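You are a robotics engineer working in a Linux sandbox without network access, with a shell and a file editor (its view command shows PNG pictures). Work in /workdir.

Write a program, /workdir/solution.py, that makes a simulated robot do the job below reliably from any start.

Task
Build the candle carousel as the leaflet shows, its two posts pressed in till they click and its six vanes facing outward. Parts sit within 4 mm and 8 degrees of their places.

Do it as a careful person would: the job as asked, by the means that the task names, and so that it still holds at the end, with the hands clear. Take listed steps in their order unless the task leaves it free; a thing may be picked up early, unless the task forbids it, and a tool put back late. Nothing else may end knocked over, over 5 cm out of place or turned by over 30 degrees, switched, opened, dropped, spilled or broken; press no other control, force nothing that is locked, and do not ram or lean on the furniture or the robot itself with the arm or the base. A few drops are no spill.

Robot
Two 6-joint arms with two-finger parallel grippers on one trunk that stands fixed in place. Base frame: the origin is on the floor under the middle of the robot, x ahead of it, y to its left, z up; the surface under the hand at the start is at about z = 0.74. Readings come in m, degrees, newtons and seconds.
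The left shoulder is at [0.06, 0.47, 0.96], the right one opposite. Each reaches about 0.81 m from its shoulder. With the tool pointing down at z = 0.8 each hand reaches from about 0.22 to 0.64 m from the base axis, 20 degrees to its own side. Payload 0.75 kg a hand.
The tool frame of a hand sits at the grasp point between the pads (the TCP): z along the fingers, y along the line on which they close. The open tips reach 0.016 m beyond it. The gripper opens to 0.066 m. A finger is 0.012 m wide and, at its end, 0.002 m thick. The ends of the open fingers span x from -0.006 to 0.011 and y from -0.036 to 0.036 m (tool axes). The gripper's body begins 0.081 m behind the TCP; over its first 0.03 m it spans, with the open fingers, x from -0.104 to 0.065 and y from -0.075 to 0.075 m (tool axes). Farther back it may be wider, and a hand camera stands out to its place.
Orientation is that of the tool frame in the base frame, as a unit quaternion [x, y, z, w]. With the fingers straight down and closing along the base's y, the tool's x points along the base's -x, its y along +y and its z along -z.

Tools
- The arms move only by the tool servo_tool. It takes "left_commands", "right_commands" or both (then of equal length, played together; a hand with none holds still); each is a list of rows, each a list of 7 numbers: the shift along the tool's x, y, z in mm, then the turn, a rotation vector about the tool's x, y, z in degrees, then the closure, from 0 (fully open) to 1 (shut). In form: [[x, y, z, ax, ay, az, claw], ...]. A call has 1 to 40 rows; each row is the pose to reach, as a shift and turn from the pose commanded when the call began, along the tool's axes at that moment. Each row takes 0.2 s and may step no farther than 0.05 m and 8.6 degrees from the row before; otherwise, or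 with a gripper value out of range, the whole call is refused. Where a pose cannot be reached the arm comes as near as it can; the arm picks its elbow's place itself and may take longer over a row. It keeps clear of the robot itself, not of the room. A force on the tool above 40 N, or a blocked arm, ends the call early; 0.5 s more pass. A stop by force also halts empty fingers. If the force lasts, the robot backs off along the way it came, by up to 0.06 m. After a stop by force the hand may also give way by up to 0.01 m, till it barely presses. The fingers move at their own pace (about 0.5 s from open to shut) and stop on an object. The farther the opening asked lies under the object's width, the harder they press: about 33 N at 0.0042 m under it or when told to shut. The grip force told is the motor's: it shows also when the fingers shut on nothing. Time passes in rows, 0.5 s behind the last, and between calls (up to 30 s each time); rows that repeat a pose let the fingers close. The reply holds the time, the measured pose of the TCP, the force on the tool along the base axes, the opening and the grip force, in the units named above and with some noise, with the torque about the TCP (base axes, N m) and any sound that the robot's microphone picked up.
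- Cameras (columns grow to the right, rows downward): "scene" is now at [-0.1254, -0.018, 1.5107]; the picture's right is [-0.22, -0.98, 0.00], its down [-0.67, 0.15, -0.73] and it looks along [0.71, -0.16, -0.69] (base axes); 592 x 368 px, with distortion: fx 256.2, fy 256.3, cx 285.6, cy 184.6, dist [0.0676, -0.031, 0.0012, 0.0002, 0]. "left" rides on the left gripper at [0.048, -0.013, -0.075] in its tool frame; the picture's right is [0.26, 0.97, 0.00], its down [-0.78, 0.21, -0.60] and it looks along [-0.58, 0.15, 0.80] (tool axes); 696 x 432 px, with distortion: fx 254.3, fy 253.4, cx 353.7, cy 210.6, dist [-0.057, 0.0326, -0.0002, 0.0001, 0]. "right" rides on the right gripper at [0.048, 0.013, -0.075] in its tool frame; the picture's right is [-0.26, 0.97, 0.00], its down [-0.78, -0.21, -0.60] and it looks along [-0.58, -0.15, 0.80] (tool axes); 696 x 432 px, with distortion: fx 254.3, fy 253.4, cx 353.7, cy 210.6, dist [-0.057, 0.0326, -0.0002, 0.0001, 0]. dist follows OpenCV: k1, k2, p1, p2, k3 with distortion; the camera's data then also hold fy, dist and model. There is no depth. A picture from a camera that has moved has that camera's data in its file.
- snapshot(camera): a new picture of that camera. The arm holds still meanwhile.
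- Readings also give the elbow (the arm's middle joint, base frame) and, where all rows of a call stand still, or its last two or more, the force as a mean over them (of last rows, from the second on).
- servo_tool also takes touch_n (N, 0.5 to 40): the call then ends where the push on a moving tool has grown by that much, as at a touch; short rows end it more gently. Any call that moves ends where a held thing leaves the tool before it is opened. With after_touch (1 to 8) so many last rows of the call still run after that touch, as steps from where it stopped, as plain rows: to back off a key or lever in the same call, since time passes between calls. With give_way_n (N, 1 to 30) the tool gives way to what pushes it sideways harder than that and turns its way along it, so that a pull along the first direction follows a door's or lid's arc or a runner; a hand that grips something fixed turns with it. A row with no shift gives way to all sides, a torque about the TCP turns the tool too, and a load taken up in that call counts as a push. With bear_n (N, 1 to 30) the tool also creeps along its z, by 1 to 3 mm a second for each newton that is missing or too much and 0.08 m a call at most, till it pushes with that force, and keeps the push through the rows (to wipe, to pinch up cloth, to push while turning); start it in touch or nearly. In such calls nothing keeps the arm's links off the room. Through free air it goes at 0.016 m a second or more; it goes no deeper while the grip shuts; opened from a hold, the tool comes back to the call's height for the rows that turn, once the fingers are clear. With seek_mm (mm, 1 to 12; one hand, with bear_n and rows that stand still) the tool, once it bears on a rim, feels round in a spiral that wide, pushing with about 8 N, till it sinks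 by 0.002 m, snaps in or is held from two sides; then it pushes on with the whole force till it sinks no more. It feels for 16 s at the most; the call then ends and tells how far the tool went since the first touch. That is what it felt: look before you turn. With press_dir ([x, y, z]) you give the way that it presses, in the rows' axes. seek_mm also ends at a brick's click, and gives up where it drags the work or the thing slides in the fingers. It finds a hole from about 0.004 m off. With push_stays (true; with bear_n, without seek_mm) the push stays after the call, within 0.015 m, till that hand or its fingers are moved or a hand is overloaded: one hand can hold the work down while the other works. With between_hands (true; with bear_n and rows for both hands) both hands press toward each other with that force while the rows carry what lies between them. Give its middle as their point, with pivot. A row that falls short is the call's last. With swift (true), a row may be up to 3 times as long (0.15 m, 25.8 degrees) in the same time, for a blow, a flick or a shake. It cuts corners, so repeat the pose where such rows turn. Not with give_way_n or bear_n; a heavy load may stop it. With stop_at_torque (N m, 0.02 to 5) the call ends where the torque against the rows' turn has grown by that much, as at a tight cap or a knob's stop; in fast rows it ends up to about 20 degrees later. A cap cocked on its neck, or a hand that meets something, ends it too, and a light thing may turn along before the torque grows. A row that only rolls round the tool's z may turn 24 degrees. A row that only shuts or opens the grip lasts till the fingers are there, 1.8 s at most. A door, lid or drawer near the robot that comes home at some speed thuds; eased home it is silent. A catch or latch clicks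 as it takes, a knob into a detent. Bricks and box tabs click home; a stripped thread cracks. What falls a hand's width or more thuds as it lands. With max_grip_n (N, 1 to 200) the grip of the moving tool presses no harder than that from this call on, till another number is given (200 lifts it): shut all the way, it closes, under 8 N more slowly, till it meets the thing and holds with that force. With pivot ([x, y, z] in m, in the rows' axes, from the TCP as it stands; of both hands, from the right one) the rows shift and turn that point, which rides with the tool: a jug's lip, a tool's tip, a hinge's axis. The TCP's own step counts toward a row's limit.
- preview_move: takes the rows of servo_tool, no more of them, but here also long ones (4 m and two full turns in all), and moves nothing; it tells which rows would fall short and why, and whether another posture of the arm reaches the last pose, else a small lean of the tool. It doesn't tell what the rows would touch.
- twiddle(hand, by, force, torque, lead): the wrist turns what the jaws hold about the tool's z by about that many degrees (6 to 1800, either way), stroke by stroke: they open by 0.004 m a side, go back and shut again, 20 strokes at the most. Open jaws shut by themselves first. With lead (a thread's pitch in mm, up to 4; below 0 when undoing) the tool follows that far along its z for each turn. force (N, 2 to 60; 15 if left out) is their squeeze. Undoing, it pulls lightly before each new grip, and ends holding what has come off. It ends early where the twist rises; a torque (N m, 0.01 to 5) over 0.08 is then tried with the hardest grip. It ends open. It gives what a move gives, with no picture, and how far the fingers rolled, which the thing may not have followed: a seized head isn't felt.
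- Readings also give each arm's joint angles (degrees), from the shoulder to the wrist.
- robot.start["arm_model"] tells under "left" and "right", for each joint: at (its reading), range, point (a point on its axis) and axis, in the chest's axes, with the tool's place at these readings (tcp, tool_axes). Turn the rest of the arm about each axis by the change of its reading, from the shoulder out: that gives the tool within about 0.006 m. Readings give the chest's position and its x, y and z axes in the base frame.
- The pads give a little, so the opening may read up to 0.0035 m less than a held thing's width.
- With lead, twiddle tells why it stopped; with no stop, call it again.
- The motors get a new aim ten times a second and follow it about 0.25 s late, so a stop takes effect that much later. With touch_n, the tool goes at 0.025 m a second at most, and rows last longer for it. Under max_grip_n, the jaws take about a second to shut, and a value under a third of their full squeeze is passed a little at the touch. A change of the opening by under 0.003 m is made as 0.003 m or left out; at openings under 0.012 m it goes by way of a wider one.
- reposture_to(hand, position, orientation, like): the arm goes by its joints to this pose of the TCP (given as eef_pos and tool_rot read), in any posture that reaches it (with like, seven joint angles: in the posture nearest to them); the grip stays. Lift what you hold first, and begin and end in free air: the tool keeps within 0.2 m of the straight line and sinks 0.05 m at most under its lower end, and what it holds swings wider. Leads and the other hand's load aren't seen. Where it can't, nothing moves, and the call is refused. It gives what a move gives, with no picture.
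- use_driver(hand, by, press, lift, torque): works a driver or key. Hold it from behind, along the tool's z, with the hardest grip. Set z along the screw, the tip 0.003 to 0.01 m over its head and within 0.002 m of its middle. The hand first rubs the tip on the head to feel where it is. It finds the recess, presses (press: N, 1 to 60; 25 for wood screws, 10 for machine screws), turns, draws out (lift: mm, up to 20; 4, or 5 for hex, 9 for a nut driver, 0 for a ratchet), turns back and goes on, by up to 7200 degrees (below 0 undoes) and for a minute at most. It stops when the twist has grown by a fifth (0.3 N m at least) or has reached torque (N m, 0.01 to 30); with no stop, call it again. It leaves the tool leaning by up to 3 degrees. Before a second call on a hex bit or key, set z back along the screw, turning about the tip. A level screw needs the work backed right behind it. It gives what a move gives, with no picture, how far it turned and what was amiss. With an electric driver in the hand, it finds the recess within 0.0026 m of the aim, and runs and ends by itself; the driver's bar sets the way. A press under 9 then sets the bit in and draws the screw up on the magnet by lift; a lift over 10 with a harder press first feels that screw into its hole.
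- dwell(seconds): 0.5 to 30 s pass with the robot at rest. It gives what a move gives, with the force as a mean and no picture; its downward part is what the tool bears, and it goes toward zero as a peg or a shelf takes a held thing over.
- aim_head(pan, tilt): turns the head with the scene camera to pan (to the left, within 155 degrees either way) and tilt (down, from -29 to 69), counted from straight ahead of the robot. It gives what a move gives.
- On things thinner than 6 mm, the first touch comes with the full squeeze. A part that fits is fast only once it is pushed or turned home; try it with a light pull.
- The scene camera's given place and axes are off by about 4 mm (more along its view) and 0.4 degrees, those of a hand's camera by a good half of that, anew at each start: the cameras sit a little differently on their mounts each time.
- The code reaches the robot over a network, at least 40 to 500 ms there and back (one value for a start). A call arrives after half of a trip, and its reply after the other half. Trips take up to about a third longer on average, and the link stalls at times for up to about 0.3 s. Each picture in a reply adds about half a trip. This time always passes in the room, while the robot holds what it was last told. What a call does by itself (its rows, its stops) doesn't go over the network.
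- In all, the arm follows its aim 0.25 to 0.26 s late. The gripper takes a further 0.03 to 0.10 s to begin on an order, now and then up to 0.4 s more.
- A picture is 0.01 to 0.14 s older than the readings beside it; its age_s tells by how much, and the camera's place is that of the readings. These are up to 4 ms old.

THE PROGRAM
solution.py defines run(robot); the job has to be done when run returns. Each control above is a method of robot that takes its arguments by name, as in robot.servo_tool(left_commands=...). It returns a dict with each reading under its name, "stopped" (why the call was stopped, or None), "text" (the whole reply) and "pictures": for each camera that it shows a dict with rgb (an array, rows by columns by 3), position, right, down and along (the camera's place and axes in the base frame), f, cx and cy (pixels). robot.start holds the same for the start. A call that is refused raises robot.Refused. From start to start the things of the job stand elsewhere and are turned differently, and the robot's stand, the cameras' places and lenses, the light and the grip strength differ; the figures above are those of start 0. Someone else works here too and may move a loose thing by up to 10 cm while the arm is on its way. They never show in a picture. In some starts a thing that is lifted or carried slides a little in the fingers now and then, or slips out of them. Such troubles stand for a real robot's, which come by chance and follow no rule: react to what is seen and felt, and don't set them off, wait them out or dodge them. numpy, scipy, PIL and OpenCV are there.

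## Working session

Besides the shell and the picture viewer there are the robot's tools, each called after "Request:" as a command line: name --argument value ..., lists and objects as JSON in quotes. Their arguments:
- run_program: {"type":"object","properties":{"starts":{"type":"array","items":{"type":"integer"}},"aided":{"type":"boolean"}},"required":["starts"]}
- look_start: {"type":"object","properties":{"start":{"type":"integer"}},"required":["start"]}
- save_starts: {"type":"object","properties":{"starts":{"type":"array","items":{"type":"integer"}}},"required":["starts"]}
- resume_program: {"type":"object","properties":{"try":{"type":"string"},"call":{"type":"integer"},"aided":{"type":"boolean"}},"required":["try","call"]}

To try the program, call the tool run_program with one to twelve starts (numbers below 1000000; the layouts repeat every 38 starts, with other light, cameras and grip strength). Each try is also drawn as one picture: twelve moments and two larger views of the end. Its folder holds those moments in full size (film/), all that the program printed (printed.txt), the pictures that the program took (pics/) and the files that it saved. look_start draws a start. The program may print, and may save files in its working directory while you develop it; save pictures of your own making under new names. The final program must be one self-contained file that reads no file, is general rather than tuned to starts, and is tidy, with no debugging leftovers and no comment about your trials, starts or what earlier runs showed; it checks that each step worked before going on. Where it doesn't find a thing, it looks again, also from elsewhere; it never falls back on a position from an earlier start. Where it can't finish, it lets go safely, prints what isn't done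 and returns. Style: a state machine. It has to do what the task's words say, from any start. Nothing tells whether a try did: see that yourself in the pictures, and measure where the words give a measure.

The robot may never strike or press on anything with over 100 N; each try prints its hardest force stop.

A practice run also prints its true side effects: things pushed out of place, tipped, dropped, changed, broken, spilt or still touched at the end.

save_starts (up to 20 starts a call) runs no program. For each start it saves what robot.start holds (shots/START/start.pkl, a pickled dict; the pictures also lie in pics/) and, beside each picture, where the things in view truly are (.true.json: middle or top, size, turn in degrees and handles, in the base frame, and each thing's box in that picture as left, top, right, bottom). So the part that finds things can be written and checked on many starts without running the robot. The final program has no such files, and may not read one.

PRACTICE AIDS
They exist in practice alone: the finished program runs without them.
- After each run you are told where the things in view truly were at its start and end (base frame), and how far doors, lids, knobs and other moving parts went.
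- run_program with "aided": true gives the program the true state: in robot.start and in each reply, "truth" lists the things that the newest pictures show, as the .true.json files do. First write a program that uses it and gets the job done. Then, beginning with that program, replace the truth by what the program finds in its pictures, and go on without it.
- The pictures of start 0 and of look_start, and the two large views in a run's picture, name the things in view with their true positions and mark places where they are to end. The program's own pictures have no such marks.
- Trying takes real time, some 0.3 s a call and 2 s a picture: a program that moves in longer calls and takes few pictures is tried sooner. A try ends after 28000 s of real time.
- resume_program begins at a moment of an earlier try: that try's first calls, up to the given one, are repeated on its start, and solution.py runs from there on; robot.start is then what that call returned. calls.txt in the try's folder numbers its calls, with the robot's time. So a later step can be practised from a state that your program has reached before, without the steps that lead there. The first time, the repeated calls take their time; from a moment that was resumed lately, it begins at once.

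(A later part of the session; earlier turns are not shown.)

```bash
cd /workdir; cat > dump2.py <<'E'
import json,sys
for s in range(38):
    seen={}
    for c in ['scene','left','right']:
        t=json.load(open(f'shots/{s}/pics/000_{c}.true.json'))
        for x in t['things']: seen[(x['name'],tuple(x['centre']))]=x
    out={}
    for k in sorted(seen):
        x=seen[k]; c=x['centre']
        out.setdefault(x['name'].split()[-1],[]).append(f"({c[0]*1000:.0f},{c[1]*1000:.0f},{c[2]*1000:.0f}"+(f" t{x['tilt']}" if x['tilt'] else '')+")")
    print(s,' '.join(k+':'+''.join(v) for k,v in out.items() if k not in('tree',)))
E
python3 dump2.py
```

```text
0 bar:(590,-283,765) post:(580,262,817) rotor:(492,284,829) vane:(290,-362,754 t79)(309,-53,754 t34)(371,-208,767 t2)(396,-378,761 t90)(464,-375,761 t90)(525,-261,761 t90) tealight:(314,7,757)(338,283,757)(340,-117,757)(340,222,757) hub:(439,127,768)
1 bar:(590,-233,765) post:(580,312,817) rotor:(417,259,829) vane:(298,-352,762 t107)(313,-9,761 t90)(332,-251,760 t27)(365,-49,761 t90)(425,-215,771 t90)(491,-405,754 t151) tealight:(335,319,757)(408,168,757)(480,177,757)(498,362,748) hub:(684,276,768)
2 bar:(590,-183,765) post:(580,362,817) rotor:(475,332,829) vane:(323,9,761 t90)(333,-315,753 t57)(385,-153,761 t90)(486,-108,767 t2)(510,-186,761 t90)(529,-332,749 t67) tealight:(302,312,757)(316,100,757)(363,353,757)(584,408,753 t16) hub:(495,217,768)
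3 bar:(590,-383,765) post:(580,162,817) rotor:(472,234,814 t24) vane:(322,-383,764 t42)(332,-507,755 t70)(341,-222,761 t90)(392,-330,761 t90)(513,-462,761 t90)(689,-439,761 t90) tealight:(321,-26,757)(323,116,757)(326,-90,757)(420,106,757) hub:(495,17,768)
4 bar:(590,-283,765) post:(580,262,817) rotor:(475,232,829) vane:(321,-80,761 t90)(334,-338,760 t26)(398,-273,761 t90)(485,-401,754 t74)(486,-273,767 t2)(486,-208,767 t2) tealight:(330,252,757)(336,184,757)(340,46,757)(443,310,752 t15) hub:(495,117,768)
5 bar:(590,-183,765) post:(580,362,817) rotor:(482,379,829) vane:(323,-68,757 t22)(363,-249,759 t37)(371,-173,767 t2)(455,-108,766 t3)(484,-301,761 t90)(531,-222,761 t90) tealight:(306,21,757)(324,149,757)(350,222,757)(361,385,757) hub:(495,217,768)
6 bar:(590,-283,765) post:(580,262,817) rotor:(475,232,829) vane:(334,-278,760 t32)(371,-338,767 t2)(371,-208,767 t2)(377,-453,754 t151)(525,-346,761 t90)(531,-220,761 t90) tealight:(316,214,757)(337,271,757)(343,-48,757)(344,65,757) hub:(489,128,768)
7 bar:(590,-283,765) post:(580,262,817) rotor:(673,284,829) vane:(311,-43,761 t90)(385,-383,761 t90)(485,-229,771 t90)(514,-438,756 t90)(543,-323,761 t90)(666,-349,761 t90) tealight:(306,284,757)(322,199,757)(407,198,757)(534,306,753 t18) hub:(502,134,768)
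8 bar:(590,-283,765) post:(580,262,817) rotor:(435,338,814 t24) vane:(285,-258,754 t80)(339,-343,761 t24)(384,-456,752 t90)(459,-435,749 t62)(486,-208,767 t2)(510,-296,761 t90) tealight:(294,-89,757)(320,141,757)(389,139,757)(662,239,757) hub:(495,117,768)
9 bar:(590,-333,765) post:(580,212,817) rotor:(475,182,829) vane:(322,-193,761 t90)(400,-472,750 t16)(420,-265,763 t8)(491,-468,754 t70)(514,-326,761 t90)(527,-226,761 t90) tealight:(304,201,757)(309,261,748)(340,2,757)(681,152,757) hub:(435,69,768)
10 bar:(590,-383,765) post:(580,162,817) rotor:(669,152,829) vane:(313,-291,761 t90)(342,-381,761 t34)(408,-488,761 t90)(428,-406,772 t90)(490,-301,758 t58)(673,-436,761 t90) tealight:(316,26,757)(320,-195,757)(361,196,756 t30)(407,55,757) hub:(495,17,768)
11 bar:(590,-183,765) post:(580,362,817) rotor:(672,340,829) vane:(370,-307,754 t62)(371,-238,767 t2)(371,-173,767 t2)(372,-123,772 t90)(486,-108,767 t2)(517,-226,761 t90) tealight:(315,-43,757)(320,22,757)(327,298,757)(379,398,755 t25) hub:(431,243,768)
12 bar:(590,-183,765) post:(580,362,817) rotor:(469,391,829) vane:(306,-72,761 t90)(309,-312,755 t82)(371,-173,767 t2)(490,-262,761 t90)(549,-308,761 t90)(651,-245,761 t90) tealight:(313,20,757)(330,313,757)(344,107,757)(395,223,757) hub:(495,217,768)
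13 bar:(590,-283,765) post:(580,262,817) rotor:(449,284,829) vane:(285,-412,747 t38)(327,-244,759 t37)(367,-382,759 t79)(480,-428,749 t56)(486,-208,767 t2)(498,-340,761 t90) tealight:(321,-38,757)(321,304,753 t19)(325,36,757)(333,-100,757) hub:(441,149,768)
14 bar:(590,-183,765) post:(580,362,817) rotor:(492,418,815 t35) vane:(299,-203,762 t103)(332,-113,760 t34)(415,-268,763 t7)(511,-234,761 t90)(517,-311,755 t70)(519,-141,761 t90) tealight:(304,38,757)(329,207,757)(351,362,757)(658,296,757) hub:(459,226,768)
15 bar:(590,-283,765) post:(580,262,817) rotor:(662,288,829) vane:(310,-149,761 t90)(350,-11,761 t90)(376,-250,770 t90)(427,-392,755 t55)(500,-312,770 t90)(551,-216,761 t90) tealight:(313,305,753 t18)(382,302,754 t21)(403,107,757)(530,273,757) hub:(495,117,768)
16 bar:(590,-183,765) post:(580,362,817) rotor:(491,380,829) vane:(334,-326,756 t90)(371,-173,767 t2)(456,-331,754 t151)(467,-194,765 t50)(486,-108,767 t2)(659,-220,761 t90) tealight:(315,409,753 t16)(335,247,757)(505,265,757)(684,310,757) hub:(418,250,768)
17 bar:(590,-283,765) post:(580,262,817) rotor:(504,344,814 t24) vane:(320,-106,761 t90)(349,-381,759 t79)(371,-338,767 t2)(383,-225,763 t7)(453,-436,750 t79)(511,-216,761 t90) tealight:(310,307,753 t17)(316,-44,757)(398,133,757)(678,199,757) hub:(495,117,768)
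18 bar:(590,-283,765) post:(580,262,817) rotor:(510,283,829) vane:(322,-139,761 t90)(343,-429,749 t57)(380,-309,770 t90)(462,-212,760 t29)(467,-441,750 t79)(514,-338,761 t90) tealight:(311,-7,757)(328,209,757)(386,158,757)(396,258,757) hub:(495,117,768)
19 bar:(590,-233,765) post:(580,312,817) rotor:(468,392,814 t21) vane:(331,-80,761 t90)(342,-378,756 t90)(406,-360,756 t106)(438,-254,765 t45)(501,-312,761 t90)(657,-314,761 t90) tealight:(328,36,757)(330,260,757)(343,354,753 t19)(357,178,757) hub:(479,189,768)
20 bar:(590,-283,765) post:(580,262,817) rotor:(487,276,829) vane:(316,-220,773 t90)(335,-75,761 t90)(384,-342,763 t7)(400,-205,761 t90)(499,-348,770 t90)(501,-419,755 t80) tealight:(311,167,757)(341,-148,757)(385,288,757)(411,175,757) hub:(665,212,768)
21 bar:(590,-283,765) post:(580,262,817) rotor:(664,272,829) vane:(320,-62,761 t90)(336,-446,750 t69)(398,-246,761 t90)(411,-398,758 t79)(489,-403,755 t83)(491,-230,761 t90) tealight:(315,289,757)(324,-6,757)(331,60,757)(488,303,754 t20) hub:(438,126,768)
22 bar:(590,-283,765) post:(580,262,817) rotor:(501,277,829) vane:(310,-419,752 t90)(329,7,761 t90)(399,-205,761 t90)(402,-407,754 t69)(486,-208,767 t2)(527,-309,761 t90) tealight:(313,130,757)(383,311,748)(389,117,757)(397,230,757) hub:(505,103,768)
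23 bar:(590,-383,765) post:(580,162,817) rotor:(484,176,829) vane:(310,-347,761 t90)(315,-249,759 t79)(345,-518,754 t68)(371,-373,767 t2)(488,-311,771 t90)(490,-504,754 t66) tealight:(302,35,757)(310,-132,757)(334,-66,757)(383,38,757) hub:(495,17,768)
24 bar:(590,-183,765) post:(580,362,817) rotor:(488,438,814 t24) vane:(340,-280,761 t90)(387,-221,759 t79)(393,-117,761 t90)(409,-329,750 t79)(514,-321,756 t90)(530,-86,761 t90) tealight:(300,69,757)(311,-46,757)(386,308,757)(394,385,757) hub:(454,217,768)
25 bar:(590,-283,765) post:(580,262,817) rotor:(484,275,829) vane:(330,-124,761 t90)(371,-338,767 t2)(371,-273,767 t2)(424,-416,754 t67)(501,-232,761 t90)(530,-384,761 t90) tealight:(310,229,757)(315,17,757)(338,299,755 t24)(345,98,757) hub:(495,117,768)
26 bar:(590,-383,765) post:(580,162,817) rotor:(458,186,829) vane:(320,-175,761 t90)(371,-308,767 t2)(376,-411,758 t59)(409,-545,752 t90)(486,-373,767 t2)(494,-490,761 t90) tealight:(298,81,757)(310,-78,757)(356,29,757)(643,131,757) hub:(498,33,768)
27 bar:(590,-283,765) post:(580,262,817) rotor:(454,342,814 t24) vane:(324,-130,761 t90)(332,-386,761 t90)(352,-198,759 t31)(371,-273,767 t2)(488,-276,771 t90)(518,-335,761 t90) tealight:(305,185,757)(341,36,757)(352,123,757)(394,192,757) hub:(663,262,768)
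28 bar:(590,-283,765) post:(580,262,817) rotor:(440,291,829) vane:(316,-135,761 t90)(377,-390,752 t42)(406,-210,761 t90)(440,-426,756 t90)(486,-338,767 t2)(688,-329,761 t90) tealight:(330,37,757)(335,297,756 t29)(352,104,757)(408,200,757) hub:(495,117,768)
29 bar:(590,-183,765) post:(580,362,817) rotor:(475,332,829) vane:(318,-8,761 t90)(379,-267,758 t56)(390,-205,761 t90)(507,-216,761 t90)(511,-317,754 t67)(528,-78,761 t90) tealight:(341,97,757)(373,346,757)(416,178,757)(638,340,757) hub:(495,217,768)
30 bar:(590,-183,765) post:(580,362,817) rotor:(464,383,829) vane:(292,-163,755 t70)(350,-100,760 t43)(433,-317,756 t106)(442,-162,763 t31)(496,-252,770 t90)(618,-317,753 t55) tealight:(302,202,757)(328,133,757)(330,21,757)(343,407,753 t16) hub:(438,225,768)
31 bar:(540,-233,765) post:(530,312,817) rotor:(386,298,829) vane:(262,-20,761 t90)(281,-216,763 t39)(321,-288,767 t2)(383,-381,749 t62)(398,-174,763 t37)(471,-351,754 t68) tealight:(282,242,757)(291,148,757)(292,67,757)(602,354,753 t19) hub:(445,167,768)
32 bar:(590,-183,765) post:(580,362,817) rotor:(417,355,829) vane:(304,-108,761 t90)(322,-202,768 t62)(349,-356,752 t90)(371,-108,767 t2)(427,-180,773 t90)(487,-266,759 t37) tealight:(305,21,757)(305,242,757)(319,94,757)(382,203,757) hub:(495,217,768)
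33 bar:(590,-183,765) post:(580,362,817) rotor:(475,332,829) vane:(327,96,761 t90)(328,-142,764 t44)(396,-326,759 t123)(403,-230,761 t90)(530,-195,761 t90)(547,-332,750 t68) tealight:(298,137,757)(310,-60,757)(325,345,757)(390,326,757) hub:(495,217,768)
34 bar:(590,-333,765) post:(580,212,817) rotor:(479,237,829) vane:(353,-310,764 t43)(357,-449,756 t72)(421,-455,755 t70)(483,-388,772 t90)(512,-457,755 t70)(524,-253,761 t90) tealight:(302,-201,757)(306,227,757)(375,73,757)(444,92,757) hub:(676,193,768)
35 bar:(590,-183,765) post:(580,362,817) rotor:(484,434,814 t24) vane:(333,3,761 t90)(371,-238,767 t2)(407,-152,761 t90)(431,-321,752 t90)(498,-215,769 t90)(659,-234,761 t90) tealight:(312,64,757)(325,307,757)(336,139,757)(529,305,757) hub:(495,217,768)
36 bar:(590,-283,765) post:(580,262,817) rotor:(475,232,829) vane:(334,-418,754 t62)(371,-273,767 t2)(371,-208,767 t2)(424,-333,771 t90)(468,-294,765 t48)(486,-208,767 t2) tealight:(314,23,757)(316,150,757)(333,-104,757)(402,132,757) hub:(495,117,768)
37 bar:(590,-283,765) post:(580,262,817) rotor:(475,232,829) vane:(316,-230,761 t90)(328,-118,761 t90)(355,-420,750 t79)(481,-375,761 t90)(484,-231,761 t90)(526,-215,761 t90) tealight:(310,1,757)(329,71,757)(335,147,757)(350,242,757) hub:(680,235,768)
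```

```bash
cd /workdir; mkdir -p dev; cat > dev/base0.py <<'E'
import numpy as np, cv2, time, pickle
from scipy.spatial.transform import Rotation as Rot
DOWN=np.diag([-1.,1,-1])
def rz(a): return Rot.from_euler('z',a,degrees=True).as_matrix()
def ry(a): return Rot.from_euler('y',a,degrees=True).as_matrix()
def rx(a): return Rot.from_euler('x',a,degrees=True).as_matrix()
class Arm:
    def __init__(s,robot,side):
        s.robot=robot; s.side=side; s.last=robot.start
        s.p,s.R=s.read(); s.claw=0.
    def read(s):
        return np.array(s.last[s.side+'_eef_pos']),Rot.from_quat(s.last[s.side+'_tool_rot']).as_matrix()
    def go(s,p,R=None,claw=None,step=0.04,**kw):
        p=np.array(p,float); R=s.R if R is None else R
        if claw is not None: s.claw=claw
        d=s.R.T@(p-s.p); w=Rot.from_matrix(s.R.T@R).as_rotvec(degrees=True)
        n=max(1,int(np.ceil(max(np.linalg.norm(d)/step,np.linalg.norm(w)/8))))
        rows=[[*(d*1000*k/n),*(w*k/n),s.claw] for k in range(1,n+1)]
        rows=[[float(x) for x in r] for r in rows]
        s.last=s.robot.servo_tool(**{s.side+'_commands':rows},**kw)
        s.p,s.R=p,R
        q,Q=s.read()
        print(s.side,'go',np.round(p,3),'err',np.round((q-p)*1000,1),np.round(Rot.from_matrix(Q@R.T).as_rotvec(degrees=True),1),s.last['stopped'],s.last[s.side+'_contact_force'],s.last['time_s'],list(s.last.get('pictures',{})))
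        return s.last
E
cat dev/base0.py > solution.py; cat >> solution.py <<'E'
def run(robot):
    L=Arm(robot,'left'); R=Arm(robot,'right')
    shots=[]
    def snap(c):
        r=robot.snapshot(camera=c); shots.append(r); print('snap',len(shots),c,r['time_s']); return r
    r=L.go([0.3,0.35,1.0],DOWN); print(r['text']); print(r.keys())
    R.go([0.3,-0.35,1.0],DOWN)
    r=snap('scene'); print(r['text']); print(r.get('truth'))
    R.go([0.5,-0.1,0.95],ry(-30)@DOWN); snap('right')
    for y,z in [(-0.08,0.9),(0.02,0.9),(0.02,0.83),(-0.08,0.83)]:
        R.go([0.61,y,z],ry(-30)@DOWN); snap('right')
    R.go([0.45,-0.05,0.9],DOWN); snap('right')
    R.go([0.45,-0.05,0.83],DOWN); snap('right')
    R.go([0.40,-0.21,0.85],DOWN); snap('right')
    R.go([0.39,-0.21,0.81],DOWN); snap('right')
    R.go([0.54,-0.27,0.82],DOWN); snap('right')
    R.go([0.42,-0.37,0.82],DOWN); snap('right')
    R.go([0.33,-0.06,0.82],DOWN); snap('right')
    R.go([0.3,-0.35,1.0],DOWN)
    L.go([0.44,0.12,0.9],DOWN); snap('left')
    L.go([0.44,0.12,0.82],DOWN); snap('left')
    L.go([0.55,0.11,0.85],DOWN); snap('left')
    L.go([0.40,0.12,0.95],DOWN)
    L.go([0.40,0.26,0.95],DOWN); snap('left')
    L.go([0.38,0.26,0.86],ry(-20)@DOWN); snap('left')
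    L.go([0.38,0.26,0.96],DOWN)
    L.go([0.55,0.24,0.94],DOWN); snap('left')
    pickle.dump(shots,open('shots.pkl','wb'))
E
```

```text
(no output)
```

Request:
run_program --starts '[0]' --aided true

```text
start 0: the program crashed; ended at 4 s after 3 calls; force stops 0; side effects: none; picture: runs/004_start0/film.png
truly, at the start (base frame, m): red tealight middle [0.34, -0.117, 0.757], turned -122.0 degrees; red tealight middle [0.314, 0.007, 0.757], turned -6.0 degrees; red tealight middle [0.34, 0.222, 0.757], turned -90.0 degrees; red tealight middle [0.338, 0.283, 0.757], turned -96.0 degrees; carousel rotor middle [0.492, 0.284, 0.829], turned 26.0 degrees; little tree middle [0.58, 0.157, 0.784], turned -90.0 degrees; little tree middle [0.58, 0.107, 0.784], turned -90.0 degrees; bridge bar middle [0.59, -0.283, 0.765], turned -90.0 degrees; vane hub middle [0.439, 0.127, 0.768], turned 90.0 degrees; carousel vane middle [0.371, -0.208, 0.767], turned 0.0 degrees; carousel vane middle [0.29, -0.362, 0.754], turned 102.0 degrees; carousel vane middle [0.396, -0.378, 0.761], turned -104.0 degrees; carousel vane middle [0.309, -0.053, 0.754], turned -177.0 degrees; carousel vane middle [0.525, -0.261, 0.761], turned -34.0 degrees; carousel vane middle [0.464, -0.375, 0.761], turned 135.0 degrees; carousel post middle [0.58, 0.262, 0.817], turned -90.0 degrees
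truly, at the end (base frame, m): red tealight middle [0.34, -0.117, 0.757], turned -122.0 degrees; red tealight middle [0.314, 0.007, 0.757], turned -6.0 degrees; red tealight middle [0.34, 0.222, 0.757], turned -90.0 degrees; red tealight middle [0.338, 0.283, 0.757], turned -96.0 degrees; carousel rotor middle [0.492, 0.284, 0.829], turned 26.0 degrees; little tree middle [0.58, 0.157, 0.784], turned -90.0 degrees; little tree middle [0.58, 0.107, 0.784], turned -90.0 degrees; bridge bar middle [0.59, -0.283, 0.765], turned -90.0 degrees; vane hub middle [0.439, 0.127, 0.768], turned 90.0 degrees; carousel vane middle [0.371, -0.208, 0.767], turned 0.0 degrees; carousel vane middle [0.29, -0.362, 0.754], turned 102.0 degrees; carousel vane middle [0.396, -0.378, 0.761], turned -104.0 degrees; carousel vane middle [0.309, -0.053, 0.754], turned -177.0 degrees; carousel vane middle [0.525, -0.261, 0.761], turned -34.0 degrees; carousel vane middle [0.464, -0.375, 0.761], turned 135.0 degrees; carousel post middle [0.58, 0.262, 0.817], turned -90.0 degrees
left go [0.3  0.35 1.  ] err [ 1.9 -5.6 -2.7] [0.1 0.5 0. ] None [5.3, -3.5, 2.5] 1.7 []
time_s: 1.7
left_eef_pos: [0.3019, 0.3444, 0.9973]
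left_tool_rot: [0.0, 1.0, 0.001, -0.004]
left_contact_force: [5.3, -3.5, 2.5]
left_wrist_torque: [0.14, 0.13, 0.03]
left_grip_width: 0.0659
left_grasp_force: 0.0
left_joint angles: [27.3, -14.5, 0.0, 117.7, 0.2, 77.4, 27.2]
left_elbow: [0.044, 0.478, 1.2649]
right_eef_pos: [0.3248, -0.1409, 1.0116]
right_tool_rot: [-0.001, 1.0, -0.005, -0.004]
right_contact_force: [-1.0, -0.9, -1.4]
right_wrist_torque: [0.12, -0.04, 0.03]
right_grip_width: 0.0659
right_grasp_force: 0.1
right_joint angles: [51.2, 13.1, 0.0, 82.1, 0.0, 85.5, 51.1]
right_elbow: [0.139, -0.3718, 1.239]
left joints allow a turn about the tool's z of: [200.0, -140.0]
chest position: [-0.0001, 0.0001, 0.9598]
chest axes: [[1.0, 0.0, 0.0], [0.0, 1.0, 0.0], [0.0, 0.0, 1.0]]
head pan, tilt: [-12.4, 43.3]
dict_keys(['stopped', 'text', 'time_s', 'left_eef_pos', 'left_tool_rot', 'left_contact_force', 'left_wrist_torque', 'left_grip_width', 'left_grasp_force', 'left_joint angles', 'left_elbow', 'right_eef_pos', 'right_tool_rot', 'right_contact_force', 'right_wrist_torque', 'right_grip_width', 'right_grasp_force', 'right_joint angles', 'right_elbow', "left joints allow a turn about the tool's z of", 'chest position', 'chest axes', 'head pan, tilt', 'truth', 'pictures'])
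right go [ 0.3  -0.35  1.  ] err [ 1.   0.5 -1.1] [0.  0.5 0. ] None [6.0, 3.5, 2.0] 3.5 []
Traceback (most recent call last):
  File "solution.py", line 32, in run
    r=snap('scene'); print(r['text']); print(r.get('truth'))
  File "solution.py", line 29, in snap
    r=robot.snapshot(camera=c); shots.append(r); print('snap',len(shots),c,r['time_s']); return r
                                                                           ~^^^^^^^^^^
KeyError: 'time_s'
```

```bash
cd /workdir; ls -R runs | tail -80
```

```text
runs:
002_start1
004_start0

runs/002_start1:
pics

runs/002_start1/pics:
000_left.json
000_left.png
000_right.json
000_right.png
000_scene.json
000_scene.png

runs/004_start0:
calls.txt
film
film.png
pics
printed.txt
solution.py

runs/004_start0/film:
00_0s.png
01_0s.png
02_0s.png
03_4s.png
04_4s.png
05_4s.png
06_4s.png
07_4s.png
08_4s.png
09_4s.png
10_4s.png
11_4s.png

runs/004_start0/pics:
000_left.json
000_left.png
000_right.json
000_right.png
000_scene.json
000_scene.png
003_scene.json
003_scene.png
```

```bash
cd /workdir; sed -i "s/print('snap',len(shots),c,r\['time_s'\])/r['arms']=(L.last,R.last); print('snap',len(shots),c,list(r))/" solution.py; sed -i "s/print(r.get('truth'))//" solution.py
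```

```text
(no output)
```

Request:
run_program --starts '[0]' --aided true

```text
start 0: the program ran to its end; ended at 41 s after 42 calls; force stops 0; side effects: none; picture: runs/005_start0/film.png
truly, at the start (base frame, m): red tealight middle [0.34, -0.117, 0.757], turned -122.0 degrees; red tealight middle [0.314, 0.007, 0.757], turned -6.0 degrees; red tealight middle [0.34, 0.222, 0.757], turned -90.0 degrees; red tealight middle [0.338, 0.283, 0.757], turned -96.0 degrees; carousel rotor middle [0.492, 0.284, 0.829], turned 26.0 degrees; little tree middle [0.58, 0.157, 0.784], turned -90.0 degrees; little tree middle [0.58, 0.107, 0.784], turned -90.0 degrees; bridge bar middle [0.59, -0.283, 0.765], turned -90.0 degrees; vane hub middle [0.439, 0.127, 0.768], turned 90.0 degrees; carousel vane middle [0.371, -0.208, 0.767], turned 0.0 degrees; carousel vane middle [0.29, -0.362, 0.754], turned 102.0 degrees; carousel vane middle [0.396, -0.378, 0.761], turned -104.0 degrees; carousel vane middle [0.309, -0.053, 0.754], turned -177.0 degrees; carousel vane middle [0.525, -0.261, 0.761], turned -34.0 degrees; carousel vane middle [0.464, -0.375, 0.761], turned 135.0 degrees; carousel post middle [0.58, 0.262, 0.817], turned -90.0 degrees
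truly, at the end (base frame, m): red tealight middle [0.34, -0.117, 0.757], turned -122.0 degrees; red tealight middle [0.314, 0.007, 0.757], turned -6.0 degrees; red tealight middle [0.34, 0.222, 0.757], turned -90.0 degrees; red tealight middle [0.338, 0.283, 0.757], turned -96.0 degrees; carousel rotor middle [0.492, 0.284, 0.829], turned 26.0 degrees; little tree middle [0.58, 0.157, 0.784], turned -90.0 degrees; little tree middle [0.58, 0.107, 0.784], turned -90.0 degrees; bridge bar middle [0.59, -0.283, 0.765], turned -90.0 degrees; vane hub middle [0.439, 0.127, 0.768], turned 90.0 degrees; carousel vane middle [0.371, -0.208, 0.767], turned 0.0 degrees; carousel vane middle [0.29, -0.362, 0.754], turned 102.0 degrees; carousel vane middle [0.396, -0.378, 0.761], turned -104.0 degrees; carousel vane middle [0.309, -0.053, 0.754], turned -177.0 degrees; carousel vane middle [0.525, -0.261, 0.761], turned -34.0 degrees; carousel vane middle [0.464, -0.375, 0.761], turned 135.0 degrees; carousel post middle [0.58, 0.262, 0.817], turned -90.0 degrees
, 'arms']
right go [ 0.45 -0.05  0.9 ] err [   3.  -101.5  -14.3] [-0.6  0.7 -0.2] None [8.6, 7.9, -1.8] 13.7 []
snap 7 right ['stopped', 'text', 'taken', 'truth', 'pictures', 'arms']
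right go [ 0.45 -0.05  0.83] err [  4.3 -99.5   6.2] [ 0.6 -0.6  0. ] None [1.3, 1.9, 2.2] 14.9 []
snap 8 right ['stopped', 'text', 'taken', 'truth', 'pictures', 'arms']
right go [ 0.4  -0.21  0.85] err [  1.7 -97.1  -7.5] [0.  1.1 0.1] None [7.0, 3.3, -1.4] 16.8 []
snap 9 right ['stopped', 'text', 'taken', 'truth', 'pictures', 'arms']
right go [ 0.39 -0.21  0.81] err [  4.9 -97.6   7.2] [ 0.9 -0.6  0.2] None [1.2, 1.6, 2.8] 18.1 []
snap 10 right ['stopped', 'text', 'taken', 'truth', 'pictures', 'arms']
right go [ 0.54 -0.27  0.82] err [ -3.9 -98.1   1.1] [0.8 0.  0. ] None [-9.3, -1.9, -0.3] 19.9 []
snap 11 right ['stopped', 'text', 'taken', 'truth', 'pictures', 'arms']
right go [ 0.42 -0.37  0.82] err [ -0.3 -96.3  -8.7] [0.9 1.3 0.1] None [7.0, 0.5, -2.9] 21.6 []
snap 12 right ['stopped', 'text', 'taken', 'truth', 'pictures', 'arms']
right go [ 0.33 -0.06  0.82] err [-1.000e-01 -1.059e+02  3.100e+00] [ 0.5 -0.2  0. ] None [-5.2, -5.7, 0.3] 24.2 []
snap 13 right ['stopped', 'text', 'taken', 'truth', 'pictures', 'arms']
right go [ 0.3  -0.35  1.  ] err [ -3.2 -99.4  -8.5] [0.7 1.1 0.1] None [0.4, -0.9, -4.2] 26.9 []
left go [0.44 0.12 0.9 ] err [0.  3.1 3.2] [-0.3 -0.1  0. ] None [-7.2, 6.1, -0.9] 29.2 []
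snap 14 left ['stopped', 'text', 'taken', 'truth', 'pictures', 'arms']
left go [0.44 0.12 0.82] err [ 3.2 -1.9  9.2] [-0.3 -0.3  0.1] None [2.2, -0.5, 2.5] 30.6 []
snap 15 left ['stopped', 'text', 'taken', 'truth', 'pictures', 'arms']
left go [0.55 0.11 0.85] err [-10.6   0.8  -0.1] [-0.2  0.   0.1] None [-5.1, 3.9, -0.2] 32.4 []
snap 16 left ['stopped', 'text', 'taken', 'truth', 'pictures', 'arms']
left go [0.4  0.12 0.95] err [ -9.6   0.8 -13.9] [0.9 1.  0. ] None [7.0, -8.0, -0.4] 34.4 []
left go [0.4  0.26 0.95] err [-11.6  -2.3  -9.3] [0.6 1.1 0.1] None [6.7, -4.1, 0.3] 35.9 []
snap 17 left ['stopped', 'text', 'taken', 'truth', 'pictures', 'arms']
left go [0.38 0.26 0.86] err [-11.3   2.6  -1.2] [-0.1  0.7  0.8] None [3.1, -2.9, 0.1] 37.6 []
snap 18 left ['stopped', 'text', 'taken', 'truth', 'pictures', 'arms']
left go [0.38 0.26 0.96] err [-13.5   2.1  -6. ] [0.2 0.5 0.1] None [-2.9, 0.2, -3.2] 39.2 []
left go [0.55 0.24 0.94] err [-12.7  -0.3  -0.6] [-0.3 -0.1  0.1] None [-9.1, 5.0, -2.7] 40.9 []
snap 19 left ['stopped', 'text', 'taken', 'truth', 'pictures', 'arms']
```

```bash
cd /workdir; ls runs/*/pics runs/005*; cat runs/005*/calls.txt
```

```text
runs/002_start1/pics:
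000_left.json
000_left.png
000_right.json
000_right.png
000_scene.json
000_scene.png

runs/004_start0/pics:
000_left.json
000_left.png
000_right.json
000_right.png
000_scene.json
000_scene.png
003_scene.json
003_scene.png

runs/005_start0:
calls.txt
film
film.png
pics
printed.txt
shots.pkl
solution.py

runs/005_start0/pics:
000_left.json
000_left.png
000_right.json
000_right.png
000_scene.json
000_scene.png
003_scene.json
003_scene.png
005_right.json
005_right.png
007_right.json
007_right.png
010_right.json
010_right.png
012_right.json
012_right.png
014_right.json
014_right.png
016_right.json
016_right.png
019_right.json
019_right.png
021_right.json
021_right.png
023_right.json
023_right.png
025_right.json
025_right.png
028_right.json
028_right.png
030_right.json
030_right.png
034_left.json
034_left.png
036_left.json
036_left.png
039_left.json
039_left.png
042_left.json
042_left.png
045_left.json
045_left.png
048_left.json
048_left.png
1 1.7 s servo_tool
2 3.5 s servo_tool
3 3.7 s snapshot
4 6.2 s servo_tool
5 6.3 s snapshot
6 7.8 s servo_tool
7 8.1 s snapshot
8 9.0 s servo_tool
9 9.1 s snapshot
10 10.4 s servo_tool
11 10.5 s snapshot
12 11.8 s servo_tool
13 11.9 s snapshot
14 13.7 s servo_tool
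15 13.8 s snapshot
16 14.9 s servo_tool
17 15.1 s snapshot
18 16.8 s servo_tool
19 16.9 s snapshot
20 18.1 s servo_tool
21 18.2 s snapshot
22 19.9 s servo_tool
23 20.0 s snapshot
24 21.6 s servo_tool
25 21.7 s snapshot
26 24.2 s servo_tool
27 24.4 s snapshot
28 26.9 s servo_tool
29 29.2 s servo_tool
30 29.3 s snapshot
31 30.6 s servo_tool
32 30.8 s snapshot
33 32.4 s servo_tool
34 32.5 s snapshot
35 34.4 s servo_tool
36 35.9 s servo_tool
37 36.0 s snapshot
38 37.6 s servo_tool
39 37.7 s snapshot
40 39.2 s servo_tool
41 40.9 s servo_tool
42 41.0 s snapshot
```

```bash
cd /workdir; sed -n 24,75p runs/005_start0/printed.txt | cut -c1-250; cat > dev/mont.py <<'E'
import sys,cv2,numpy as np
def mont(files,out,cols=2,scale=1.0,flip=True):
    ims=[]
    for f in files:
        a=cv2.imread(f) if isinstance(f,str) else f
        if flip and isinstance(f,str) and ('left' in f or 'right' in f): a=a[::-1,::-1].copy()
        a=cv2.resize(a,None,fx=scale,fy=scale,interpolation=cv2.INTER_CUBIC if scale>1 else cv2.INTER_AREA)
        if isinstance(f,str): cv2.putText(a,f.split('/')[-1],(4,14),0,0.5,(255,0,255),1)
        ims.append(a)
    h=max(a.shape[0] for a in ims); w=max(a.shape[1] for a in ims)
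    rows=(len(ims)+cols-1)//cols
    M=np.zeros((rows*h,cols*w,3),np.uint8)
    for i,a in enumerate(ims): M[(i//cols)*h:(i//cols)*h+a.shape[0],(i%cols)*w:(i%cols)*w+a.shape[1]]=a
    cv2.imwrite(out,M)
if __name__=='__main__':
    mont(sys.argv[4:],sys.argv[1],int(sys.argv[2]),float(sys.argv[3]))
E
P=runs/005_start0/pics; python3 dev/mont.py pics/m.png 2 1.3 $P/003_scene.png $P/005_right.png $P/007_right.png $P/010_right.png $P/012_right.png $P/014_right.png
```

```text
right go [ 0.3  -0.35  1.  ] err [ 1.   0.5 -1.1] [0.  0.5 0. ] None [6.0, 3.5, 2.0] 3.5 []
snap 1 scene ['stopped', 'text', 'taken', 'truth', 'pictures', 'arms']
taken
right go [ 0.5  -0.1   0.95] err [-2.4 -2.7  3.6] [0.4 0.5 0.1] None [-7.4, -7.7, -2.4] 6.2 []
snap 2 right ['stopped', 'text', 'taken', 'truth', 'pictures', 'arms']
right go [ 0.61 -0.08  0.9 ] err [-3.5 -0.4 -1.1] [-0.3  0.5  0.1] None [-6.2, -7.0, -1.3] 7.8 []
snap 3 right ['stopped', 'text', 'taken', 'truth', 'pictures', 'arms']
right go [0.61 0.02 0.9 ] err [ -2.7 -99.1   0.7] [0.1 0.3 0. ] None [-1.8, -2.0, 1.2] 9.0 []
snap 4 right ['stopped', 'text', 'taken', 'truth', 'pictures', 'arms']
right go [0.61 0.02 0.83] err [  -5.1 -100.8  -17.7] [-0.8  1.5  0.2] None [12.2, 10.3, -1.6] 10.4 []
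snap 5 right ['stopped', 'text', 'taken', 'truth', 'pictures', 'arms']
right go [ 0.61 -0.08  0.83] err [  -4.  -100.   -19.5] [-0.5  1.9 -0.3] None [10.1, 7.1, -2.3] 11.8 []
snap 6 right ['stopped', 'text', 'taken', 'truth', 'pictures', 'arms']
right go [ 0.45 -0.05  0.9 ] err [   3.  -101.5  -14.3] [-0.6  0.7 -0.2] None [8.6, 7.9, -1.8] 13.7 []
snap 7 right ['stopped', 'text', 'taken', 'truth', 'pictures', 'arms']
right go [ 0.45 -0.05  0.83] err [  4.3 -99.5   6.2] [ 0.6 -0.6  0. ] None [1.3, 1.9, 2.2] 14.9 []
snap 8 right ['stopped', 'text', 'taken', 'truth', 'pictures', 'arms']
right go [ 0.4  -0.21  0.85] err [  1.7 -97.1  -7.5] [0.  1.1 0.1] None [7.0, 3.3, -1.4] 16.8 []
snap 9 right ['stopped', 'text', 'taken', 'truth', 'pictures', 'arms']
right go [ 0.39 -0.21  0.81] err [  4.9 -97.6   7.2] [ 0.9 -0.6  0.2] None [1.2, 1.6, 2.8] 18.1 []
snap 10 right ['stopped', 'text', 'taken', 'truth', 'pictures', 'arms']
right go [ 0.54 -0.27  0.82] err [ -3.9 -98.1   1.1] [0.8 0.  0. ] None [-9.3, -1.9, -0.3] 19.9 []
snap 11 right ['stopped', 'text', 'taken', 'truth', 'pictures', 'arms']
right go [ 0.42 -0.37  0.82] err [ -0.3 -96.3  -8.7] [0.9 1.3 0.1] None [7.0, 0.5, -2.9] 21.6 []
snap 12 right ['stopped', 'text', 'taken', 'truth', 'pictures', 'arms']
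right go [ 0.33 -0.06  0.82] err [-1.000e-01 -1.059e+02  3.100e+00] [ 0.5 -0.2  0. ] None [-5.2, -5.7, 0.3] 24.2 []
snap 13 right ['stopped', 'text', 'taken', 'truth', 'pictures', 'arms']
right go [ 0.3  -0.35  1.  ] err [ -3.2 -99.4  -8.5] [0.7 1.1 0.1] None [0.4, -0.9, -4.2] 26.9 []
left go [0.44 0.12 0.9 ] err [0.  3.1 3.2] [-0.3 -0.1  0. ] None [-7.2, 6.1, -0.9] 29.2 []
snap 14 left ['stopped', 'text', 'taken', 'truth', 'pictures', 'arms']
left go [0.44 0.12 0.82] err [ 3.2 -1.9  9.2] [-0.3 -0.3  0.1] None [2.2, -0.5, 2.5] 30.6 []
snap 15 left ['stopped', 'text', 'taken', 'truth', 'pictures', 'arms']
left go [0.55 0.11 0.85] err [-10.6   0.8  -0.1] [-0.2  0.   0.1] None [-5.1, 3.9, -0.2] 32.4 []
snap 16 left ['stopped', 'text', 'taken', 'truth', 'pictures', 'arms']
left go [0.4  0.12 0.95] err [ -9.6   0.8 -13.9] [0.9 1.  0. ] None [7.0, -8.0, -0.4] 34.4 []
left go [0.4  0.26 0.95] err [-11.6  -2.3  -9.3] [0.6 1.1 0.1] None [6.7, -4.1, 0.3] 35.9 []
snap 17 left ['stopped', 'text', 'taken', 'truth', 'pictures', 'arms']
left go [0.38 0.26 0.86] err [-11.3   2.6  -1.2] [-0.1  0.7  0.8] None [3.1, -2.9, 0.1] 37.6 []
snap 18 left ['stopped', 'text', 'taken', 'truth', 'pictures', 'arms']
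left go [0.38 0.26 0.96] err [-13.5   2.1  -6. ] [0.2 0.5 0.1] None [-2.9, 0.2, -3.2] 39.2 []
left go [0.55 0.24 0.94] err [-12.7  -0.3  -0.6] [-0.3 -0.1  0.1] None [-9.1, 5.0, -2.7] 40.9 []
snap 19 left ['stopped', 'text', 'taken', 'truth', 'pictures', 'arms']
```

View /workdir/pics/m.png

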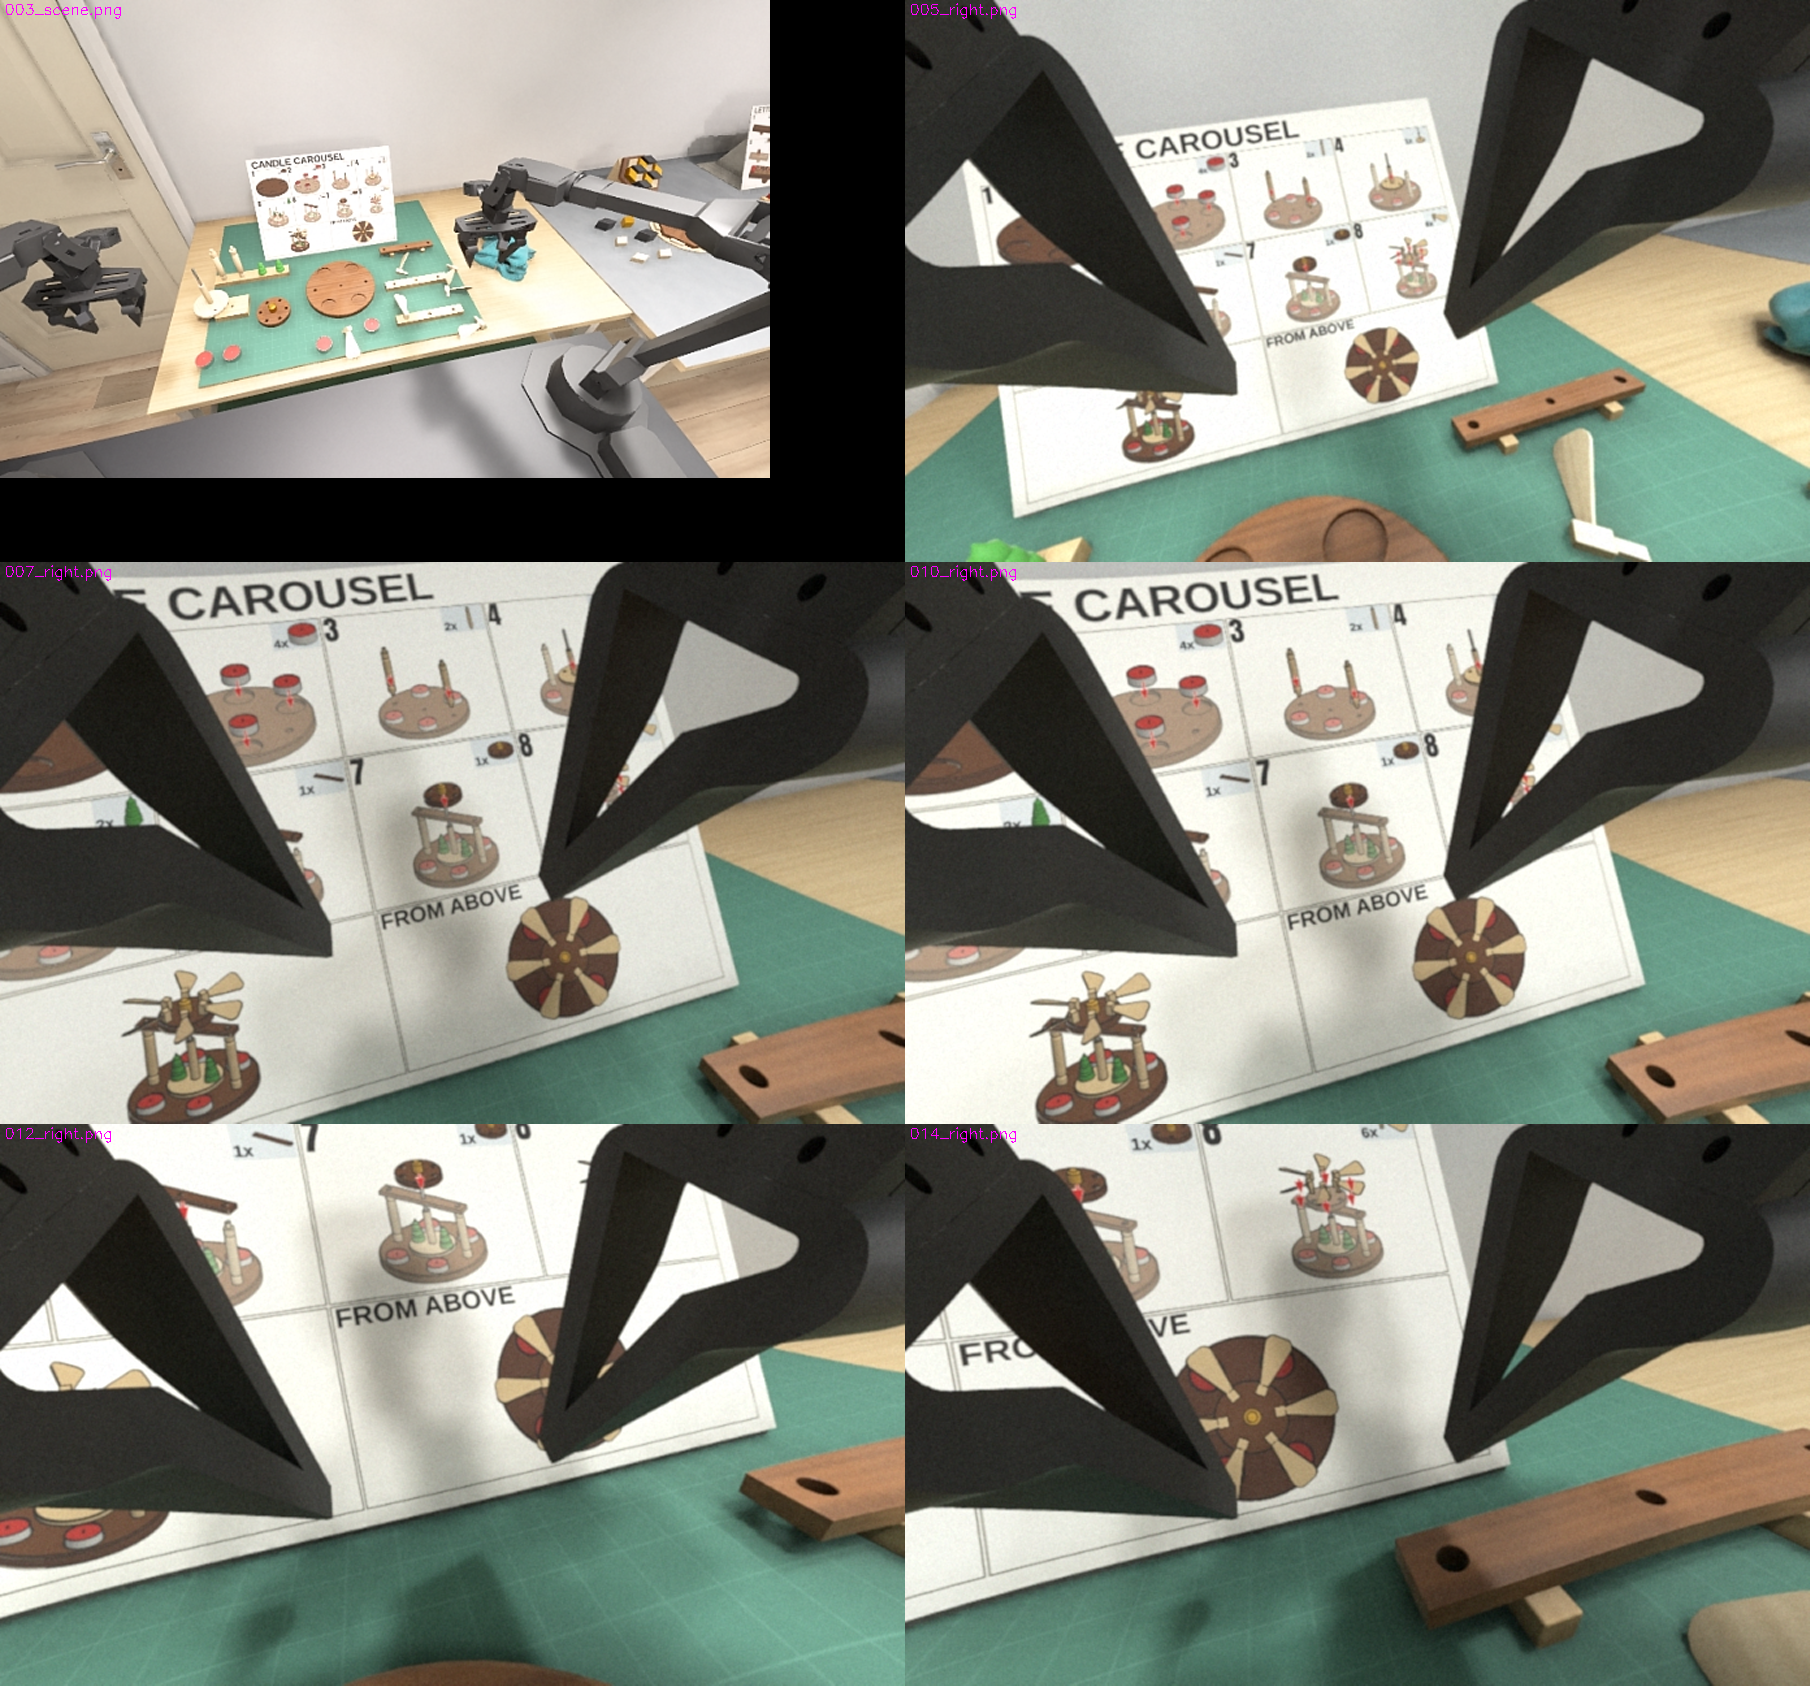

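```bash
cd /workdir; P=runs/005_start0/pics; python3 dev/mont.py pics/m.png 2 1.3 $P/016_right.png $P/019_right.png $P/021_right.png $P/023_right.png $P/025_right.png $P/028_right.png;  python3 dev/mont.py pics/m2.png 2 1.3 $P/034_left.png $P/036_left.png $P/039_left.png $P/042_left.png $P/045_left.png $P/048_left.png; python3 -c "
import pickle
S=pickle.load(open('runs/005_start0/shots.pkl','rb'))
print(S[3]['arms'][1]['text']); print(S[3]['arms'][1].keys())
"
```

```text
time_s: 9.0
left_eef_pos: [0.3006, 0.346, 0.9967]
left_tool_rot: [-0.001, 1.0, 0.001, -0.005]
left_contact_force: [4.1, -3.3, 1.3]
left_wrist_torque: [0.1, 0.11, 0.03]
left_grip_width: 0.0659
left_grasp_force: 0.0
left_joint angles: [27.1, -14.9, 0.0, 118.2, 0.2, 77.3, 27.1]
left_elbow: [0.043, 0.479, 1.265]
right_eef_pos: [0.6073, -0.0791, 0.9007]
right_tool_rot: [0.0, 0.967, 0.001, 0.256]
right_contact_force: [-1.8, -2.0, 1.2]
right_wrist_torque: [-0.04, 0.01, -0.05]
right_grip_width: 0.0659
right_grasp_force: 0.0
right_joint angles: [41.1, 65.6, 0.0, 15.9, -19.5, 76.0, 42.0]
right_elbow: [0.285, -0.274, 1.0301]
right hand out of reach, approached as far as the arm can: row 1 (row 1: the arm is stretched; short by 0.034 m and 0.0 degrees)
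right joints allow a turn about the tool's z of: [130.0, -210.0]
chest position: [-0.0001, 0.0001, 0.9598]
chest axes: [[1.0, 0.0, 0.0], [0.0, 1.0, 0.0], [0.0, 0.0, 1.0]]
head pan, tilt: [-12.4, 43.3]
dict_keys(['stopped', 'text', 'time_s', 'left_eef_pos', 'left_tool_rot', 'left_contact_force', 'left_wrist_torque', 'left_grip_width', 'left_grasp_force', 'left_joint angles', 'left_elbow', 'right_eef_pos', 'right_tool_rot', 'right_contact_force', 'right_wrist_torque', 'right_grip_width', 'right_grasp_force', 'right_joint angles', 'right_elbow', 'right hand out of reach, approached as far as the arm can', "right joints allow a turn about the tool's z of", 'chest position', 'chest axes', 'head pan, tilt', 'truth', 'pictures'])
```

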